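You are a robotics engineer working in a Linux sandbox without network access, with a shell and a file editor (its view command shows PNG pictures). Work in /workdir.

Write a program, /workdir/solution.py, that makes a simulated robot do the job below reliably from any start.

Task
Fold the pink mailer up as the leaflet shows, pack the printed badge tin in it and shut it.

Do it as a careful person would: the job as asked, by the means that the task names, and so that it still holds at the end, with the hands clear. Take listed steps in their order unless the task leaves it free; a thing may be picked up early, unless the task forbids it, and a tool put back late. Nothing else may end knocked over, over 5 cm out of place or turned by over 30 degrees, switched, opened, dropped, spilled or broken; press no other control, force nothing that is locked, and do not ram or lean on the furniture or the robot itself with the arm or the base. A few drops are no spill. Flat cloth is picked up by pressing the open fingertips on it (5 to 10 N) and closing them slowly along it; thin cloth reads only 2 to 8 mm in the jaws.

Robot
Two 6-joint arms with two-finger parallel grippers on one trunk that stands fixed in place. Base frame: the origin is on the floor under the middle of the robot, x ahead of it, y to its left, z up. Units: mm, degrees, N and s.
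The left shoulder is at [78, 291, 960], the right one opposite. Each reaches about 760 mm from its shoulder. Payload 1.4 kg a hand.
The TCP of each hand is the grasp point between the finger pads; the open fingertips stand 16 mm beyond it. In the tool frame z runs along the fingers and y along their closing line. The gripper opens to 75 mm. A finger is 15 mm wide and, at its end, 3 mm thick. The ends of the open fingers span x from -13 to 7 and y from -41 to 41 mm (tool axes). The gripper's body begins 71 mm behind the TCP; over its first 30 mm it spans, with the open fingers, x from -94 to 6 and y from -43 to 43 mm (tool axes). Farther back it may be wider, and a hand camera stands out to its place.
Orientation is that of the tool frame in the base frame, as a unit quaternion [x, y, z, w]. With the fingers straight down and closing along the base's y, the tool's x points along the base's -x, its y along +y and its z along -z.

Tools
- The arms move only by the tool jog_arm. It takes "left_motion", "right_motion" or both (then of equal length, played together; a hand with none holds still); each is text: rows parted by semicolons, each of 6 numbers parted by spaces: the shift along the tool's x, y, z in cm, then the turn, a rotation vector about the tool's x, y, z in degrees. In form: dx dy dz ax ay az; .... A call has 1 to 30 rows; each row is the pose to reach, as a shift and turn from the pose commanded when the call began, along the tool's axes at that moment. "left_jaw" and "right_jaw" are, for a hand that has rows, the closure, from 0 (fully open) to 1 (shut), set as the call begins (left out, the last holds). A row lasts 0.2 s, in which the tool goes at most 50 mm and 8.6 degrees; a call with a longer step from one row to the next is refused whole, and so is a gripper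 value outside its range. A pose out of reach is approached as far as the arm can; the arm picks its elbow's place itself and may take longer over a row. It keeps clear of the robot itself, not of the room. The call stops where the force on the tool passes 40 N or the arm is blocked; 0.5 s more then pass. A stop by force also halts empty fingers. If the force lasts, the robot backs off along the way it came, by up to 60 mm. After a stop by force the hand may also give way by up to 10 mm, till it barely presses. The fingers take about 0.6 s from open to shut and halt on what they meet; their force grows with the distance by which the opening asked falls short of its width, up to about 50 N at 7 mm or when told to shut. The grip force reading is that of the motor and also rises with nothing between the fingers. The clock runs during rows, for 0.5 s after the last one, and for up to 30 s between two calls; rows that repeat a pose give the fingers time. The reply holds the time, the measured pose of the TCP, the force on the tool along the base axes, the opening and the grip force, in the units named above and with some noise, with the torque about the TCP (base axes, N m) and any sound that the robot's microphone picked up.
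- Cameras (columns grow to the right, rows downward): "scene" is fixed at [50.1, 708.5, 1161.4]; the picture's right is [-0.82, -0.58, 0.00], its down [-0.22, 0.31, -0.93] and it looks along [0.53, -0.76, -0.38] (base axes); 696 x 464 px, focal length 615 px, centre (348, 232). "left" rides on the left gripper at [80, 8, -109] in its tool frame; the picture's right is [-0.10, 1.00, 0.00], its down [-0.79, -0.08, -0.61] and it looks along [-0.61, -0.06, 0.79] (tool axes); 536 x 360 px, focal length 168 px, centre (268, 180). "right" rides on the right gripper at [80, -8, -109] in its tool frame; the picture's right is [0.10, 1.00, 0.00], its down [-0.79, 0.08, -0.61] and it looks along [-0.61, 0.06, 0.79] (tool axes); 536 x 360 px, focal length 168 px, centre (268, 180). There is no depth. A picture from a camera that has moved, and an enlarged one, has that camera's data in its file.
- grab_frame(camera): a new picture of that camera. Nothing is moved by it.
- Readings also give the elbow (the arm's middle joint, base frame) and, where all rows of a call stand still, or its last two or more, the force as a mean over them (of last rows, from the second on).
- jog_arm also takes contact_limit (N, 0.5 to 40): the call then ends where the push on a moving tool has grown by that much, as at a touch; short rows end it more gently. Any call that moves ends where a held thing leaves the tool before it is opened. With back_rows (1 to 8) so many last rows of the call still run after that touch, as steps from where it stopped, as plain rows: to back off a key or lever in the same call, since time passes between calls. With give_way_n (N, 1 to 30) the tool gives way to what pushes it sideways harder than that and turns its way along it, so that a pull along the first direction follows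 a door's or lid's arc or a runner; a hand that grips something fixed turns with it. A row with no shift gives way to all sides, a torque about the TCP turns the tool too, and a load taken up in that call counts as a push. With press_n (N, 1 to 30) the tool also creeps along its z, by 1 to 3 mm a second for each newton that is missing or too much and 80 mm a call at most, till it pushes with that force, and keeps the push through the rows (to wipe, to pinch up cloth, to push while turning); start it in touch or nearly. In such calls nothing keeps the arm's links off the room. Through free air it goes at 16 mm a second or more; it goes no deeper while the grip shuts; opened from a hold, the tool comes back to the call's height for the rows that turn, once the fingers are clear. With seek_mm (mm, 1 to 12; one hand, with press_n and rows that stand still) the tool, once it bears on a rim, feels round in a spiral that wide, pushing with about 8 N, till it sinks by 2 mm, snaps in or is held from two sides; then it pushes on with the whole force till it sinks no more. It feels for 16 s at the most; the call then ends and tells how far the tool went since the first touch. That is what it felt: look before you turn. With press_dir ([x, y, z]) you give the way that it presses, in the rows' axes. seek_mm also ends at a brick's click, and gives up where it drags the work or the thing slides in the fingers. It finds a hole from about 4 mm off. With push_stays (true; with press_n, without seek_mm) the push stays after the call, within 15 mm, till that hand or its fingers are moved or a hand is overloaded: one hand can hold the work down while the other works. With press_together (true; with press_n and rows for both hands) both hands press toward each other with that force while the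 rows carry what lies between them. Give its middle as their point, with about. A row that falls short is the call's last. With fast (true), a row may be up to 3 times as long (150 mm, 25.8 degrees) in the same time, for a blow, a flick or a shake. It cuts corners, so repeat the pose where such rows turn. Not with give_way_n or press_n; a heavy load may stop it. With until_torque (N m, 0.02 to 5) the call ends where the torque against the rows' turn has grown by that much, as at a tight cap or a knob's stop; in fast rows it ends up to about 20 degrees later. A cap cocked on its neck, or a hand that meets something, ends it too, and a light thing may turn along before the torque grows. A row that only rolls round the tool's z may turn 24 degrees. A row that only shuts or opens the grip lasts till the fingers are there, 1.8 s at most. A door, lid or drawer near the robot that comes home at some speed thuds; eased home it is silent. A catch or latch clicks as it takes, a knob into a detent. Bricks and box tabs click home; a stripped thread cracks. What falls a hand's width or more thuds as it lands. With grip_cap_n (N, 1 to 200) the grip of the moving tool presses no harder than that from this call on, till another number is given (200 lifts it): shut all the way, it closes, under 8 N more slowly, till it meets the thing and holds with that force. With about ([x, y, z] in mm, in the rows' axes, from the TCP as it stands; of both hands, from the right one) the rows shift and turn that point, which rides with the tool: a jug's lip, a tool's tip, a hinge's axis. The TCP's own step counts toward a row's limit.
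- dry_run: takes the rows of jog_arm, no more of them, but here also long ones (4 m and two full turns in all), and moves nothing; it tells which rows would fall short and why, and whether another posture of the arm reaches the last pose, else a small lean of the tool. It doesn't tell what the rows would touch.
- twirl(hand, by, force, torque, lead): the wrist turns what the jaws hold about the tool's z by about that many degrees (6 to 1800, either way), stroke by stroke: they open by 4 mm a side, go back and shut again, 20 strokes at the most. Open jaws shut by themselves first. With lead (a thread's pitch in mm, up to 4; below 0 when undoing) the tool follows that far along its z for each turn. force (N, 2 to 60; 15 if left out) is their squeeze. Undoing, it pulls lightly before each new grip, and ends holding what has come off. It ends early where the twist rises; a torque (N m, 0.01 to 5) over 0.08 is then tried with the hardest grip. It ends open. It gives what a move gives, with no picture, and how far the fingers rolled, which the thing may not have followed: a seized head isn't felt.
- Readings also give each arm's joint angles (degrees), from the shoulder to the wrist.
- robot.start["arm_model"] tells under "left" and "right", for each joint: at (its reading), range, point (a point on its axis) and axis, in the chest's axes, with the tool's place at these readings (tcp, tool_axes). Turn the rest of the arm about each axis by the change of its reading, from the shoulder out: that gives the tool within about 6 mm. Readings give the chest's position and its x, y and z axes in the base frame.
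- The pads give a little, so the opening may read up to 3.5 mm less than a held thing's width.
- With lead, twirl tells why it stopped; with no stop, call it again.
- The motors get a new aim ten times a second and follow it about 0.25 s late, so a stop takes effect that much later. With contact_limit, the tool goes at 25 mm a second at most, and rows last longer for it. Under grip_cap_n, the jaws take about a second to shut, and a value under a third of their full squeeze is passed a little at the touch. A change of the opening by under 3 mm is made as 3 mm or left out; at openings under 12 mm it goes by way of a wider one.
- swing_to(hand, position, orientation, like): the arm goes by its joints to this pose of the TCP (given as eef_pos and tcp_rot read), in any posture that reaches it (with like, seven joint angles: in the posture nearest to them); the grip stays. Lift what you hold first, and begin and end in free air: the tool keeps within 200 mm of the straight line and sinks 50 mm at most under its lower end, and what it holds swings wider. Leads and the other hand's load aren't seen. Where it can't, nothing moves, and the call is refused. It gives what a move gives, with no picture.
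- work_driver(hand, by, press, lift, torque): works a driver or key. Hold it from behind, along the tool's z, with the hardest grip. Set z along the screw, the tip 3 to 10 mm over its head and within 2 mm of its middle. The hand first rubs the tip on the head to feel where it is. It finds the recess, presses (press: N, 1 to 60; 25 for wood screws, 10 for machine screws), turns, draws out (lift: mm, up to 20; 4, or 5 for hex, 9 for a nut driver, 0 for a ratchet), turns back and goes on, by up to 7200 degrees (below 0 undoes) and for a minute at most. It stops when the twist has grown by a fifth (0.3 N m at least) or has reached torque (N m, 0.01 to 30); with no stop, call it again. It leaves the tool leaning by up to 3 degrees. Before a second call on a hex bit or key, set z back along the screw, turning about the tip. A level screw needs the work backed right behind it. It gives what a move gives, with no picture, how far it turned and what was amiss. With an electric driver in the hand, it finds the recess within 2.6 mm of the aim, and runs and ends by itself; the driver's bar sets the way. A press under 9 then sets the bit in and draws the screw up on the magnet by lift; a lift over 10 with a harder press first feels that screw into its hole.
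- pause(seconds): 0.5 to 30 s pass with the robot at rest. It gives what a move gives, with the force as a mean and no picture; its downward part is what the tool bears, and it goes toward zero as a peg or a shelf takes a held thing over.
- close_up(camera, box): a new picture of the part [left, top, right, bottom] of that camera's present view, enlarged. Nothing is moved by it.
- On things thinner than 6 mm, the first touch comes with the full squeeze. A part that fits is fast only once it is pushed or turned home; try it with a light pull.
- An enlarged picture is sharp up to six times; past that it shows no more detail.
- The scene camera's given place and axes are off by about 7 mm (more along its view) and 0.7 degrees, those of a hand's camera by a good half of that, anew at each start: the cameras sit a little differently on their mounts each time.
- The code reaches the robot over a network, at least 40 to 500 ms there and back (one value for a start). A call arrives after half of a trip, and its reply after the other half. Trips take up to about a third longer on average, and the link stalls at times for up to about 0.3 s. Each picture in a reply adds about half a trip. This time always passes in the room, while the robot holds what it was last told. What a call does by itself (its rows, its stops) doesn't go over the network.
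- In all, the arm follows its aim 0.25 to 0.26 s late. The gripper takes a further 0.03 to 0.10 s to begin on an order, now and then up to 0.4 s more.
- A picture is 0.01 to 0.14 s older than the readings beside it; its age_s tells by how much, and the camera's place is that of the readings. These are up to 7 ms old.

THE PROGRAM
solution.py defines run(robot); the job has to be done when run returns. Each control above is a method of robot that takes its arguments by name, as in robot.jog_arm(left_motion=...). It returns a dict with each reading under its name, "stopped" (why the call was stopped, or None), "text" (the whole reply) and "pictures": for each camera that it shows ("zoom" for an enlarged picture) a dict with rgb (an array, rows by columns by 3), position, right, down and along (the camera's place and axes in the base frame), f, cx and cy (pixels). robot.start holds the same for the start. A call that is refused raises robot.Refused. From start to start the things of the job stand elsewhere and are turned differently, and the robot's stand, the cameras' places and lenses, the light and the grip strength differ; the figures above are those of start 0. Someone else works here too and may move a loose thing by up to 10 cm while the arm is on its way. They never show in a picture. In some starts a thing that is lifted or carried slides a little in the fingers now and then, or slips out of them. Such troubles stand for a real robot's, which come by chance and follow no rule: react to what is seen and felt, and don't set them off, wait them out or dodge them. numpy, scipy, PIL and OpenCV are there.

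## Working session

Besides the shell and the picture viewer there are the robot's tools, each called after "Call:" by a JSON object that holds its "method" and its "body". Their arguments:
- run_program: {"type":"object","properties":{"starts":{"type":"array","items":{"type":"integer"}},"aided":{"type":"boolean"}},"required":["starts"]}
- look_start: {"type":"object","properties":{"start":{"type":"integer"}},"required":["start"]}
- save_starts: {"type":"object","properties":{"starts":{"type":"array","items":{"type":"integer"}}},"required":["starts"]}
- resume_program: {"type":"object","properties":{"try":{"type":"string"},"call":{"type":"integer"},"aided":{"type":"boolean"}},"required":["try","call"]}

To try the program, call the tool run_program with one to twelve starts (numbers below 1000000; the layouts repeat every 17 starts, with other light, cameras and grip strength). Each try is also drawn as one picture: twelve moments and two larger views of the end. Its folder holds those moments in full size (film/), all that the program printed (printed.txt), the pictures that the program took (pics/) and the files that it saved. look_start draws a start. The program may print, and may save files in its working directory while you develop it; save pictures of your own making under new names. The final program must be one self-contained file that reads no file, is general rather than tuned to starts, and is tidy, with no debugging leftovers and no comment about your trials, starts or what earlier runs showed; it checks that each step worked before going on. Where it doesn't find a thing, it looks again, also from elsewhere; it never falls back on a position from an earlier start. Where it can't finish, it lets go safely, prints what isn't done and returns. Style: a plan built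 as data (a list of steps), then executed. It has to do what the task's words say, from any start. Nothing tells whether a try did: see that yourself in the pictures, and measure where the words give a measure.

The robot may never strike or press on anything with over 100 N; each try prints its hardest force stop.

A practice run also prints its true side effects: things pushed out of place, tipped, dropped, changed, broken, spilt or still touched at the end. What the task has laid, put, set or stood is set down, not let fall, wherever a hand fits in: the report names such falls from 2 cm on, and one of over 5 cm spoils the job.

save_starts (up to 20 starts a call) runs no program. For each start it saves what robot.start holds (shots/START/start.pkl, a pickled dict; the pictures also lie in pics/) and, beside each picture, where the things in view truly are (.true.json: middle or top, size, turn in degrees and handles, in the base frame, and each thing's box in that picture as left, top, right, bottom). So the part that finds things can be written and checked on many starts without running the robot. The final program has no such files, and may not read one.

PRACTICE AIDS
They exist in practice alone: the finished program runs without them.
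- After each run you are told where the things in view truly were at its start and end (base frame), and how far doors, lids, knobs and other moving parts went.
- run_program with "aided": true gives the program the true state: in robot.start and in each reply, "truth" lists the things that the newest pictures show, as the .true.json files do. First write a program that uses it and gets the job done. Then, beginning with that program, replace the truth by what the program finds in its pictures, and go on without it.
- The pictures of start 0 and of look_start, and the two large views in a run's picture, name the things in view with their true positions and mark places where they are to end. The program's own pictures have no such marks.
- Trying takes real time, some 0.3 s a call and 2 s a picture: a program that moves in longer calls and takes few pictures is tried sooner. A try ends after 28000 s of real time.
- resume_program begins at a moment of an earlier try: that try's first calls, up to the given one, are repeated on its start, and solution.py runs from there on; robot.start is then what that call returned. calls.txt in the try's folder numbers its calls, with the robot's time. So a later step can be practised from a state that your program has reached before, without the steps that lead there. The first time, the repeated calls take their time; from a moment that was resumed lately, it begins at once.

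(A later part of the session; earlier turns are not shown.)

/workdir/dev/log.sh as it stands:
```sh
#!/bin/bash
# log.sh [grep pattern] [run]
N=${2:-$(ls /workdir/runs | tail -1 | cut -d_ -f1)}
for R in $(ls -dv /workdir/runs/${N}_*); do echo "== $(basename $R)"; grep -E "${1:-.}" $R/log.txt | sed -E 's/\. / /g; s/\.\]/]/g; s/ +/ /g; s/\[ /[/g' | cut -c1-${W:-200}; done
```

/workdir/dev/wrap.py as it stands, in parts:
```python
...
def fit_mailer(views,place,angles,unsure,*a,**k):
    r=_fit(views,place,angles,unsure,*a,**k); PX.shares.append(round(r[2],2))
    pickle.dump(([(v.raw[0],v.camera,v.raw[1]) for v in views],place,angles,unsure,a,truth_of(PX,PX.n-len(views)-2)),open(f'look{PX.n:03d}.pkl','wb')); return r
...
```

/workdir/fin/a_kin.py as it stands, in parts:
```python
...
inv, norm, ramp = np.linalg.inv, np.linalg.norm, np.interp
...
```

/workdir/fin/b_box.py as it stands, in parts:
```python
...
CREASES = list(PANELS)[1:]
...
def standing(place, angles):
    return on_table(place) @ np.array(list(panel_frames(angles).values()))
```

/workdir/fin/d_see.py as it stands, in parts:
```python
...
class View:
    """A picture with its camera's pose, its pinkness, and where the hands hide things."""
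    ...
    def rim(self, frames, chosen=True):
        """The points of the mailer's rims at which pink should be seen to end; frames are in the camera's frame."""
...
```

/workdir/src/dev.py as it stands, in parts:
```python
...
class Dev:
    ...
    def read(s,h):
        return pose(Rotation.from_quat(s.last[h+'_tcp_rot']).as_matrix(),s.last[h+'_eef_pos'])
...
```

Call:
{"method": "run_program", "body": {"starts": [2,11], "aided": true}}

```text
start 2: the program ran to its end; ended at 933 s after 410 calls; force stops 1, the hardest at 40 N; side effects: none; picture: runs/051_start2/film.png
truly, at the start (base frame, mm): pink mailer middle [308.0, 65.0, 741.0], turned 16.0 degrees; printed badge tin middle [326.0, -163.0, 752.0], turned 158.0 degrees; pink mailer inside top [306.0, 69.0, 743.0], turned 16.0 degrees; pink mailer right back ear middle [395.0, 176.0, 741.0], turned to 0.0 degrees (shut 90.0, open 0.0); pink mailer back wall middle [285.0, 145.0, 741.0], turned to -0.0 degrees (shut 90.0, open 0.0); pink mailer right lid wing middle [359.0, 252.0, 741.0], turned to 0.0 degrees (shut 90.0, open 0.0); pink mailer right outer wall middle [423.0, 99.0, 741.0], turned to -0.0 degrees (shut 90.0, open 0.0); pink mailer right wall top middle [452.0, 107.0, 741.0], turned to 0.0 degrees (shut 90.0, open 0.0); pink mailer lid middle [262.0, 223.0, 741.0], turned to -0.0 degrees (shut 90.0, open 0.0); pink mailer right inner wall middle [480.0, 115.0, 741.0], turned to 0.0 degrees (shut 90.0, open 0.0); pink mailer right front ear middle [440.0, 19.0, 741.0], turned to -0.0 degrees (shut 90.0, open 0.0); pink mailer front wall middle [331.0, -14.0, 741.0], turned to 0.0 degrees (shut 90.0, open 0.0); pink mailer tuck flap middle [240.0, 298.0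, 741.0], turned to -0.0 degrees (shut 90.0, open 0.0); pink mailer left back ear middle [175.0, 112.0, 741.0], turned to 0.0 degrees (shut 90.0, open 0.0); pink mailer left lid wing middle [164.0, 196.0, 741.0], turned to 0.0 degrees (shut 90.0, open 0.0); pink mailer left outer wall middle [192.0, 32.0, 741.0], turned to -0.0 degrees (shut 90.0, open 0.0)
truly, at the end (base frame, mm): pink mailer middle [408.0, 43.0, 741.0], turned -86.0 degrees; printed badge tin middle [466.0, -291.0, 752.0], turned 89.0 degrees; pink mailer inside top [412.0, 43.0, 743.0], turned -86.0 degrees; pink mailer left lid wing middle [459.0, 147.0, 851.0], turned to 1.2 degrees (shut 90.0, open 0.0); pink mailer right lid wing middle [472.0, -55.0, 851.0], turned to 1.3 degrees (shut 90.0, open 0.0); pink mailer left wall top middle [402.0, 133.0, 795.0], turned to 81.2 degrees (shut 90.0, open 0.0); pink mailer right wall top middle [414.0, -47.0, 795.0], turned to 80.1 degrees (shut 90.0, open 0.0); pink mailer left outer wall middle [402.0, 136.0, 768.0], turned to 89.5 degrees (shut 90.0, open 0.0); pink mailer right outer wall middle [414.0, -51.0, 768.0], turned to 89.5 degrees (shut 90.0, open 0.0); pink mailer left inner wall middle [402.0, 129.0, 770.0], turned to 97.9 degrees (shut 90.0, open 0.0); pink mailer right inner wall middle [413.0, -44.0, 770.0], turned to 99.0 degrees (shut 90.0, open 0.0); pink mailer tuck flap middle [468.0, 46.0, 927.0], turned to -1.3 degrees (shut 90.0, open 0.0); pink mailer lid middle [466.0, 46.0, 849.0], turned to -0.3 degrees (shut 90.0, open 0.0); pink mailer back wall middle [465.0, 46.0, 768.0], turned to 89.3 degrees (shut 90.0, open 0.0); pink mailer front wall middle [351.0, 39.0, 768.0], turned to 89.4 degrees (shut 90.0, open 0.0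); mailer leaflet middle [706.0, 65.0, 873.0], turned -89.0 degrees
truly, parts that move: pink mailer right back ear turns from 90 (shut) to 0 (open) degrees: 0 at the start, -27.8 to 169 on the way, 89.5 at the end; pink mailer back wall turns from 90 (shut) to 0 (open) degrees: -0 at the start, -0 to 148.5 on the way, 89.3 at the end; pink mailer right lid wing turns from 90 (shut) to 0 (open) degrees: 0 at the start, -0.7 to 1.4 on the way, 1.3 at the end; pink mailer right outer wall turns from 90 (shut) to 0 (open) degrees: -0 at the start, -0.3 to 90 on the way, 89.5 at the end; pink mailer right wall top turns from 90 (shut) to 0 (open) degrees: 0 at the start, -0.3 to 91 on the way, 80.1 at the end; pink mailer lid turns from 90 (shut) to 0 (open) degrees: -0 at the start, -0.9 to 9.8 on the way, -0.3 at the end; pink mailer right inner wall turns from 90 (shut) to 0 (open) degrees: 0 at the start, 0 to 111.8 on the way, 99 at the end; pink mailer right front ear turns from 90 (shut) to 0 (open) degrees: -0 at the start, -30.9 to 172 on the way, 89.5 at the end
CRASH

start 11: the program ran to its end; ended at 954 s after 416 calls; force stops 1, the hardest at 40 N; side effects: none; picture: runs/051_start11/film.png
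truly, at the start (base frame, mm): pink mailer middle [480.0, 286.0, 741.0], turned 61.0 degrees; printed badge tin middle [523.0, -117.0, 752.0], turned -58.0 degrees; pink mailer inside top [477.0, 288.0, 743.0], turned 61.0 degrees; pink mailer tuck flap middle [268.0, 403.0, 741.0], turned to -0.0 degrees (shut 90.0, open 0.0); pink mailer right lid wing middle [384.0, 455.0, 741.0], turned to 0.0 degrees (shut 90.0, open 0.0); pink mailer lid middle [336.0, 366.0, 741.0], turned to -0.0 degrees (shut 90.0, open 0.0); pink mailer right back ear middle [464.0, 426.0, 741.0], turned to 0.0 degrees (shut 90.0, open 0.0); small yellow t-shirt middle [447.0, 858.0, 775.0], its own corners (two of the hem, then the upper outer ends) [[369.0, 851.0, 745.0], [441.0, 861.0, 745.0], [498.0, 757.0, 745.0], [393.0, 933.0, 745.0]], the middle of its top edge [532.0, 834.0, 749.0], 21% lying open; pink mailer back wall middle [407.0, 326.0, 741.0], turned to -0.0 degrees (shut 90.0, open 0.0); pink mailer left lid wing middle [286.0, 278.0, 741.0], turned to 0.0 degrees (shut 90.0, open 0.0); pink mailer right wall top middle [553.0, 417.0, 741.0], turned to 0.0 degrees (shut 90.0, open 0.0); pink mailer right inner wall middle [567.0, 443.0, 741.0], turned to 0.0 degrees (shut 90.0, open 0.0); pink mailer right outer wall middle [538.0, 391.0, 741.0], turned to -0.0 degrees (shut 90.0, open 0.0); shirt tote middle [552.0, 845.0, 770.0], turned -90.0 degrees; pink mailer left back ear middle [353.0, 225.0, 741.0], turned to 0.0 degrees (shut 90.0, open 0.0)
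truly, at the end (base frame, mm): pink mailer middle [385.0, 48.0, 742.0], turned -90.0 degrees; printed badge tin middle [535.0, -259.0, 752.0], turned -90.0 degrees; pink mailer inside top [389.0, 48.0, 744.0], turned -90.0 degrees; pink mailer right lid wing middle [459.0, -54.0, 849.0], turned to 1.5 degrees (shut 90.0, open 0.0); pink mailer left lid wing middle [459.0, 149.0, 849.0], turned to 1.2 degrees (shut 90.0, open 0.0); pink mailer right inner wall middle [384.0, -131.0, 744.0], turned to 0.2 degrees (shut 90.0, open 0.0); pink mailer left inner wall middle [386.0, 227.0, 744.0], turned to 1.1 degrees (shut 90.0, open 0.0); pink mailer right wall top middle [385.0, -102.0, 743.0], turned to 0.4 degrees (shut 90.0, open 0.0); pink mailer left wall top middle [386.0, 198.0, 743.0], turned to 1.0 degrees (shut 90.0, open 0.0); pink mailer right back ear middle [421.0, -41.0, 770.0], turned to 93.3 degrees (shut 90.0, open 0.0); pink mailer left front ear middle [327.0, 145.0, 778.0], turned to 72.7 degrees (shut 90.0, open 0.0); pink mailer right outer wall middle [385.0, -72.0, 743.0], turned to 0.6 degrees (shut 90.0, open 0.0); pink mailer left back ear middle [422.0, 136.0, 770.0], turned to 93.3 degrees (shut 90.0, open 0.0); pink mailer left outer wall middle [386.0, 168.0, 743.0], turned to 0.6 degrees (shut 90.0, open 0.0); pink mailer right front ear middle [308.0, -66.0, 758.0], turned to -7.6 degrees (shut 90.0, open 0.0); pink mailer lid middle [459.0, 48.0, 848.0], turned to -0.2 degrees (shut 90.0, open 0.0)
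truly, parts that move: pink mailer tuck flap turns from 90 (shut) to 0 (open) degrees: -0 at the start, -1.7 to -0 on the way, -1.4 at the end; pink mailer right lid wing turns from 90 (shut) to 0 (open) degrees: 0 at the start, -0.9 to 1.8 on the way, 1.5 at the end; pink mailer lid turns from 90 (shut) to 0 (open) degrees: -0 at the start, -0.2 to 11.3 on the way, -0.2 at the end; pink mailer right back ear turns from 90 (shut) to 0 (open) degrees: 0 at the start, -29.6 to 172 on the way, 93.3 at the end; pink mailer back wall turns from 90 (shut) to 0 (open) degrees: -0 at the start, -0 to 149.4 on the way, 81.6 at the end; pink mailer left lid wing turns from 90 (shut) to 0 (open) degrees: 0 at the start, 0 to 8 on the way, 1.2 at the end; pink mailer right wall top turns from 90 (shut) to 0 (open) degrees: 0 at the start, -0.4 to 0.5 on the way, 0.4 at the end; pink mailer right inner wall turns from 90 (shut) to 0 (open) degrees: 0 at the start, 0 to 0.5 on the way, 0.2 at the end
GAVE UP 17 lift the left side flap it doesn't stay as it should
```

```bash
cd /workdir && dev/log.sh
```

```text
== 051_start2
[0] STEP 0 find the mailer, the tin and the leaflet t=0
[21] calib [12] misfit 0.80
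[21] tin [322 -163 -21] ([326.0, -163.0, 752.0], 158.0)
[21] edges [132 -419 600] site [327 40 -87]
[21] at [303 64 16] err [-5 -1 0] 
[22] STEP 1 set the tin aside t=30
[24] tin [322 -162 -21] ([326.0, -163.0, 752.0], 158.0)
[34] tin [460 -293 -90] ([466.0, -291.0, 752.0], 89.0)
[35] STEP 2 lay the blank square before the robot t=57
[42] look[(0.95)] [367 10 17] err [-4 -1 0] 
[45] drag+10 l aim [106 123 6] err [-10 8 -1] push [3 -2 -8] gap 0.0
[52] look[(0.26), (0.94)] [365 -4 -16] err [-5 -1 0] 
[59] look[(0.94)] [346 3 -42] err [-5 -0 -0] 
[66] look[(0.95)] [324 31 -75] err [-5 0 -0] 
[73] look[(0.95)] [324 36 -82] err [-6 0 0] 
[74] STEP 3 sight the blank where it lies now t=151
[95] calib [12, 12] misfit 0.98
[95] at [326 35 -82] err [-4 -0 0] 
[96] STEP 4 lift the back wall t=178
[103] peel_ear+11 l aim [-92 79 51] err [-11 1 -11] push [3 0 -6] gap 40.5
[107] look[(0.93)] [326 36 -82] err [-5 1 0] lbe=21
[117] look[(0.89)] [326 36 -82] err [-5 0 0] back=26 lbe=32
[118] STEP 5 raise the back wall t=226
[126] look[(0.93)] [326 36 -83] err [-5 0 0] back=47
[127] STEP 6 crease the back wall t=257
[131] look[(0.95)] [326 36 -83] err [-5 -0 0] 
[139] push_back_wall+18 l aim [-25 11 17] err [-5 34 10] push [0 -1 -10] gap 0.0
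[143] look[(0.88)] [320 35 -81] err [-4 0 0] back=58 lbe=26
[148] push_back_wall+18 l aim [-25 11 17] err [11 5 12] push [-0 -1 -10] gap 0.0
[152] look[(0.82)] [320 34 -81] err [-4 -1 -0] back=85 lbe=26(-4) rbe=-2(-11)
[153] STEP 7 slide the blank forward t=348
[157] look[(0.89)] [320 34 -81] err [-5 -1 -0] lbe=26(-4) li=-3(1) rbe=-10
[164] look[(0.9)] [384 39 -86] err [-5 -1 0] back=81 lbe=26(-4)
[171] look[(0.91)] [399 39 -87] err [-5 -1 -0] lbe=26(-4)
[172] STEP 8 lift the front wall t=391
[175] take+3 r aim [45 17 6] err [5 -10 -9] push [0 0 -26] gap 12.6
[183] look[(0.85)] [400 40 -87] err [-4 -1 0] lfe=23 lbe=26(-4)
[193] look[(0.88)] [400 40 -87] err [-4 -1 0] front=18 lfe=32 lbe=26(-4)
[194] STEP 9 raise the front wall t=439
[200] push_through+7 l aim [-25 -85 37] err [-2 -11 -5] push [0 4 1] gap 0.0
[203] push_through+7 l aim [-25 -72 42] err [-2 19 7] push [0 7 0] gap 0.0
[207] look[(0.86)] [400 40 -87] err [-4 -1 0] front=48 lbe=25(-4)
[208] STEP 10 straighten the left front ear t=467
[212] SETBACK flatten_ear+16 stopped in row 1 (right hand): the force on the tool passed its limit at 40 N (the readings are from after the stop); the commanded pose is now the measured one
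[218] let_go+9 r aim [45 15 6] err [-51 56 115] push [0 0 0] gap 12.9
[219] let_go+9 r aim [45 15 6] err [-50 56 114] push [0 0 0] gap 30.9
[220] let_go+9 r aim [70 11 37] err [-40 52 120] push [0 0 0] gap 30.9
[221] let_go+9 r aim [70 11 80] err [-25 42 119] push [0 0 0] gap 30.9
[225] look[(0.89)] [402 41 -86] err [-5 -0 0] back=76 tuck=-0 lbe=25(-4)
[228] take+3 r aim [45 17 6] err [3 -9 -9] push [0 0 -26] gap 12.6
[238] look[(0.86)] [401 41 -84] err [-5 -0 0] lfe=3 lbe=25(-4)
[239] STEP 11 crease the front wall t=531
[263] look[(0.67), (0.67), (0.8)] [402 42 -84] err [-4 0 0] front=86 lfe=-4 lbe=25(-4) rfe=1(-13)
[264] STEP 12 fold the left front ear in t=576
[268] look[(0.86)] [402 41 -84] err [-5 -1 0] lbe=25(-4) li=-3(1) rfe=-1(-13)
[278] look[(0.79)] [402 42 -84] err [-5 0 0] front=74 lfe=91 lbe=25(-4) rfe=-1(-13)
[279] STEP 13 fold the left back ear in t=616
[286] look[(0.81)] [402 42 -84] err [-5 0 0] lbe=15(-4) rfe=-1(-13)
[288] fold_ear+16 l aim [-130 81 19] err [-11 10 2] push [0 0 0] gap 0.0
[293] look[(0.85)] [406 40 -87] err [-5 0 0] back=72 lbe=79 rfe=-1(-13)
[300] look[(0.85)] [406 40 -87] err [-5 -0 0] lbe=88 rfe=-1(-13)
[301] STEP 14 fold the right front ear in t=678
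[305] look[(0.87)] [405 40 -87] err [-5 -0 0] rfe=-1(-13)
[315] look[(0.9)] [406 40 -87] err [-5 -0 0] front=70 rfe=89(92)
[316] STEP 15 fold the right back ear in t=718
[318] fold_ear+16 r aim [109 116 4] err [10 6 2] push [0 0 0] gap 0.0
[324] look[(0.92)] [407 39 -87] err [-4 -1 -1] rbe=89
[325] STEP 16 square the walls t=742
[335] look[(0.92)] [406 40 -86] err [-5 0 -0] front=87 back=84
[336] STEP 17 lift the left side flap t=770
[340] look[(0.88)] [406 39 -86] err [-5 -1 -0] 
[351] look[(0.88)] [404 39 -86] err [-5 -1 -0] lo=26
[352] STEP 18 lift the right side flap t=802
[363] look[(0.87)] [400 40 -86] err [-5 -1 -0] ro=24
[364] STEP 19 roll the right side over and lock it t=828
[377] heard: click, click
[382] look[(0.79)] [401 41 -86] err [-5 -1 0] back=82(88) ro=89 rt=90 ri=101
[383] STEP 20 roll the left side over and lock it t=873
[387] look[(0.9)] [401 42 -86] err [-5 -0 0] back=86 lid=1 rt=89(80)
[400] heard: click, click
[405] look[(0.92)] [402 41 -86] err [-6 -2 0] lo=83 lt=88(81) li=99 rt=88(80)
[406] STEP 21 pack the tin t=926
[410] look[(0.91)] [403 42 -86] err [-5 -1 0] front=90 lo=85(90) lt=88(81) rt=88(80)
[410] CRASH [' File "solution.py", line 1073, in take_tin', ' goals = sorted((np.add(place, half * Z) for half in (0, 180)), key=lambda goal: -cos(goal[2] - job.tin[2])', ' File "solution.py", line 10
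== 051_start11
[0] STEP 0 find the mailer, the tin and the leaflet t=0
[21] calib [11] misfit 0.72
[21] tin [526 -117 -58] ([523.0, -117.0, 752.0], -58.0)
[21] edges [290 -346 700] site [368 40 -87]
[21] at [485 285 61] err [4 -1 -0] 
[22] STEP 1 set the tin aside t=32
[24] tin [526 -117 -58] ([523.0, -117.0, 752.0], -58.0)
[34] tin [538 -261 -90] ([535.0, -259.0, 752.0], -90.0)
[35] STEP 2 lay the blank square before the robot t=60
[43] look[(0.94)] [468 66 59] err [4 -1 -0] 
[50] look[(0.93)] [461 30 59] err [4 -1 -0] 
[57] look[(0.91)] [443 -5 20] err [5 -2 -0] 
[67] look[(0.33), (0.94)] [408 -7 -16] err [4 -1 -0] 
[74] look[(0.94)] [383 5 -44] err [4 -0 -0] 
[81] look[(0.94)] [360 33 -77] err [4 -0 -0] 
[88] look[(0.95)] [366 36 -84] err [4 -0 -0] 
[89] STEP 3 sight the blank where it lies now t=199
[110] calib [11, 12] misfit 0.84
[110] at [368 37 -84] err [5 1 -0] 
[111] STEP 4 lift the back wall t=228
[114] take+3 r aim [65 -20 6] err [6 -8 -7] push [0 0 -24] gap 59.5
[118] peel_ear+11 l aim [-92 79 51] err [9 -1 -10] push [3 -0 -6] gap 40.0
[122] look[(0.93)] [367 38 -84] err [4 1 0] 
[126] peel_ear+11 l aim [-92 79 51] err [-10 -2 -12] push [3 -0 -7] gap 40.3
[130] look[(0.93)] [368 38 -84] err [5 1 0] lbe=20
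[140] look[(0.92)] [368 38 -84] err [5 1 -0] back=26 lbe=32
[141] STEP 5 raise the back wall t=297
[149] look[(0.9)] [368 38 -84] err [5 1 -0] back=47
[150] STEP 6 crease the back wall t=328
[154] look[(0.94)] [368 38 -84] err [4 1 -0] lw=2
[162] push_back_wall+18 l aim [-25 11 17] err [-7 37 11] push [-0 -1 -10] gap 0.0
[166] look[(0.9)] [364 38 -83] err [5 1 -0] back=58 lbe=27
[171] push_back_wall+18 l aim [-25 11 17] err [1 5 10] push [-0 -1 -10] gap 0.0
[175] look[(0.83)] [364 38 -83] err [5 1 0] back=85 lbe=27(-5) rbe=1(-13)
[176] STEP 7 slide the blank forward t=422
[180] look[(0.87)] [364 37 -83] err [5 -0 -0] lbe=26(-5) rbe=0(-13)
[187] look[(0.89)] [399 41 -87] err [4 0 -0] back=81 lbe=26(-5) rbe=-6(-13)
[188] STEP 8 lift the front wall t=449
[191] take+3 r aim [45 17 6] err [6 -7 -9] push [0 0 -26] gap 12.7
[199] look[(0.86)] [400 41 -87] err [5 0 -0] lfe=25 lbe=26(-5) rbe=-6(-13)
[209] look[(0.87)] [401 41 -87] err [5 0 -0] front=19 lfe=32 lbe=25(-5) rbe=-6(-13)
[210] STEP 9 raise the front wall t=498
[223] look[(0.86)] [401 41 -87] err [5 0 -0] front=50 lbe=25(-5) rbe=-6(-13)
[224] STEP 10 straighten the left front ear t=526
[234] look[(0.87)] [399 40 -85] err [5 -0 -0] lfe=3 lbe=25(-5) rbe=-6(-13)
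[235] STEP 11 crease the front wall t=553
[259] SETBACK views+3 the mailer is not to be seen as expected
[259] look[(0.64), (0.65), (0.65)] [399 40 -85] err [5 -0 -0] front=87 lfe=3(-12) lbe=25(-5) rfe=1(-18) rbe=-6(-13)
[272] look[(0.83)] [396 42 -86] err [5 -0 -0] lfe=3(-12) lbe=25(-5) rfe=-1(-18) rbe=-11
[273] STEP 12 fold the left front ear in t=621
[283] look[(0.82)] [397 42 -86] err [5 0 -0] front=76 lfe=94(91) lbe=25(-5) rfe=-1(-18)
[284] STEP 13 fold the left back ear in t=653
[291] look[(0.8)] [397 42 -86] err [5 0 0] back=75 lbe=14(-6) rfe=-1(-18)
[293] fold_ear+16 l aim [-130 85 17] err [-10 8 2] push [0 0 0] gap 0.0
[298] look[(0.89)] [398 41 -87] err [5 0 0] back=69 lbe=84 rfe=-1(-18)
[305] look[(0.84)] [398 42 -87] err [5 1 -0] lbe=92 rfe=-1(-18)
[306] STEP 14 fold the right front ear in t=717
[310] look[(0.89)] [398 42 -87] err [4 1 -0] lw=2 rfe=-1(-18)
[315] fold_ear+16 r aim [125 -80 19] err [14 -1 11] push [0 0 0] gap 0.0
[316] fold_ear+17 r aim [53 -54 26] err [11 -17 -4] push [-0 -1 -0] gap 0.0
[322] look[(0.76), (0.96)] [395 47 -91] err [4 1 -0] front=42 rfe=-4
[324] SETBACK fold_ear+16 stopped in row 5 (right hand): the force on the tool passed its limit at 40 N (the readings are from after the stop); the commanded pose is now the measured one
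[325] let_go+9 l aim [-35 -8 6] err [21 36 41] push [0 0 0] gap 29.9
[326] let_go+9 l aim [-35 -8 6] err [21 36 41] push [0 0 0] gap 48.1
[327] let_go+9 l aim [-55 -13 40] err [23 39 53] push [0 0 0] gap 48.1
[328] let_go+9 l aim [-55 -13 80] err [15 34 52] push [0 0 0] gap 48.1
[337] look[(0.81)] [398 45 -90] err [5 0 -0] TILT 1 front=85 rfe=106(-7)
[338] STEP 15 fold the right back ear in t=789
[343] fold_ear+16 r aim [107 118 0] err [12 6 4] push [0 0 0] gap 0.0
[351] look[(0.76), (0.78)] [400 45 -89] err [5 0 -0] front=86(42) rfe=104(-4) rbe=91
[352] STEP 16 square the walls t=827
[362] look[(0.67), (0.68), (0.69)] [401 45 -89] err [6 -0 -1] front=88(42) back=85 rfe=102(-4)
[363] STEP 17 lift the left side flap t=854
[370] look[(0.73), (0.74)] [400 45 -89] err [4 0 -0] TILT 1 rfe=101(-6)
[384] look[(0.77), (0.77)] [396 46 -89] err [5 0 -0] TILT 1 lfe=94(76) rfe=100(-7)
[395] look[(0.79)] [392 48 -90] err [5 0 -0] TILT 1 lfe=94(74) rfe=100(-7)
[406] look[(0.8)] [390 48 -90] err [5 0 -0] TILT 1 lfe=94(73) rfe=100(-8)
[406] SETBACK views+3 it doesn't stay as it should
[406] GAVE UP it doesn't stay as it should
```

```bash
cd /workdir && cat > dev/looks.py <<'EOF'
import sys,glob,pickle,time
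exec(''.join(open(f).read() for f in sorted(glob.glob('fin/[a-f]_*.py'))))
from PIL import Image
np.set_printoptions(precision=1,suppress=True,linewidth=200)
def short(k): return ''.join(w[0] for w in k.split()) if ' ' in k else k
def load(f):
    V,place,ang,unsure,a,(tp,ta)=pickle.load(open(f,'rb')); return [View(*v) for v in V],place,ang,unsure,tp,ta
def draw(V,place,ang,name='tmp/v.png',z=2):
    ims=[]
    for v in V:
        im=cv2.resize(v.rgb.astype(np.uint8),None,fx=z,fy=z,interpolation=cv2.INTER_CUBIC); rim=v.rim(inv(v.camera)@standing(place,ang))
        for p in rim.pixel: cv2.circle(im,tuple(int(x) for x in (p+.5)*z),1,(0,255,255),-1)
        c=np.clip(np.median(rim.pixel,0),(150,110),(386,250)).astype(int)*z; ims.append(im[c[1]-110*z:c[1]+110*z,c[0]-150*z:c[0]+150*z])
    Image.fromarray(np.hstack(ims)).save(name)
def wrong(a,ta,t=4.5): return ' '.join(f'{short(k)}={a[k]:.0f}({v:.0f})' for k,v in ta.items() if abs(a[k]-v)>t and 'top' not in k)
EOF
cat > tmp/u1.py <<'EOF'
exec(open('dev/looks.py').read())
for r in sys.argv[1:]:
  for f in sorted(glob.glob(f'runs/{r}/look*.pkl')):
    V,place,ang,unsure,tp,ta=load(f)
    if ta.get('back',0)<5: continue
    t=time.time(); U={**unsure,**{c:(max(-20,ang[c]-45),ang[c],min(110,ang[c]+25)) for c in CREASES if c in unsure or 'ear' in c or c in('front','back')}}
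    p,a,sh=fit_mailer(V,place,ang,U); w=wrong(a,ta)
    if w or sh<.8: print(f[-7:-4],len(V),f'{sh:.2f}',w,f'{time.time()-t:.1f}s',end=' | ')
EOF
python3 tmp/u1.py 051_start2 & python3 tmp/u1.py 051_start11 > tmp/o2; wait; echo; cat tmp/o2
```

```text
259 1 0.78 rfe=2(-13) front=106(86) 0.4s | 261 2 0.77 rfe=2(-13) front=104(86) 0.8s | 268 2 0.90 rfe=-1(-13) 0.8s | 278 1 0.85 rfe=2(-13) 0.4s | 286 1 0.79 lbe=47(-4) 0.4s | 335 1 0.90 rfe=101(92) 0.5s | 340 2 0.89 rfe=55(92) lfe=83(91) 1.0s | 351 2 0.89 rfe=59(92) 1.1s | 382 1 0.94 rfe=94(90) 0.6s | 387 2 0.92 rbe=102(90) rfe=102(90) 1.1s | 405 1 0.91 rfe=94(90) lbe=80(90) lo=84(90) 0.6s | 410 2 0.93 rbe=102(90) rfe=98(90) lbe=79(90) 1.0s | 
255 1 0.68 front=105(87) rfe=3(-18) 0.4s | 257 2 0.71 rw=6(0) front=104(87) rfe=-1(-18) 0.8s | 283 1 0.87 lfe=96(91) 0.4s | 291 1 0.84 lbe=47(-6) 0.5s | 298 1 0.87 rfe=2(-18) 0.4s | 310 2 0.91 lfe=96(91) 0.9s | 320 1 0.84 lfe=97(91) rfe=98(-4) 0.4s | 322 2 0.82 lbe=98(93) lfe=97(91) rfe=49(-4) 0.8s | 337 2 0.83 rfe=96(-7) 0.9s | 349 1 0.85 lfe=97(91) rfe=106(-4) 0.4s | 351 2 0.84 rfe=106(-4) 0.8s | 358 1 0.79 lbe=102(93) 0.4s | 360 2 0.79 rfe=106(-4) 0.8s | 362 3 0.80 rfe=106(-4) 1.1s | 367 2 0.80 rfe=102(-6) 1.0s | 381 2 0.84 rfe=97(-7) 1.1s | 395 2 0.83 rfe=102(-7) 1.1s | 406 2 0.84 lbe=100(93) rfe=98(-8) 1.1s | 
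```

```bash
cd /workdir && cat > tmp/u2.py <<'EOF'
exec(open('dev/looks.py').read())
ims=[]
for f in sys.argv[1:]:
    V,place,ang,unsure,tp,ta=load(f'runs/{f}.pkl'); p,a,sh=fit_mailer(V,place,{**ang,**ta},{}); print(sh,wrong(a,ta)); draw(V,p,a); ims.append(np.array(Image.open('tmp/v.png')))
Image.fromarray(np.vstack(ims)).save('tmp/v.png')
EOF
python3 tmp/u2.py 051_start2/look268 051_start2/look340
```

```text
0.9233390119250426 
0.8821548821548821 
```

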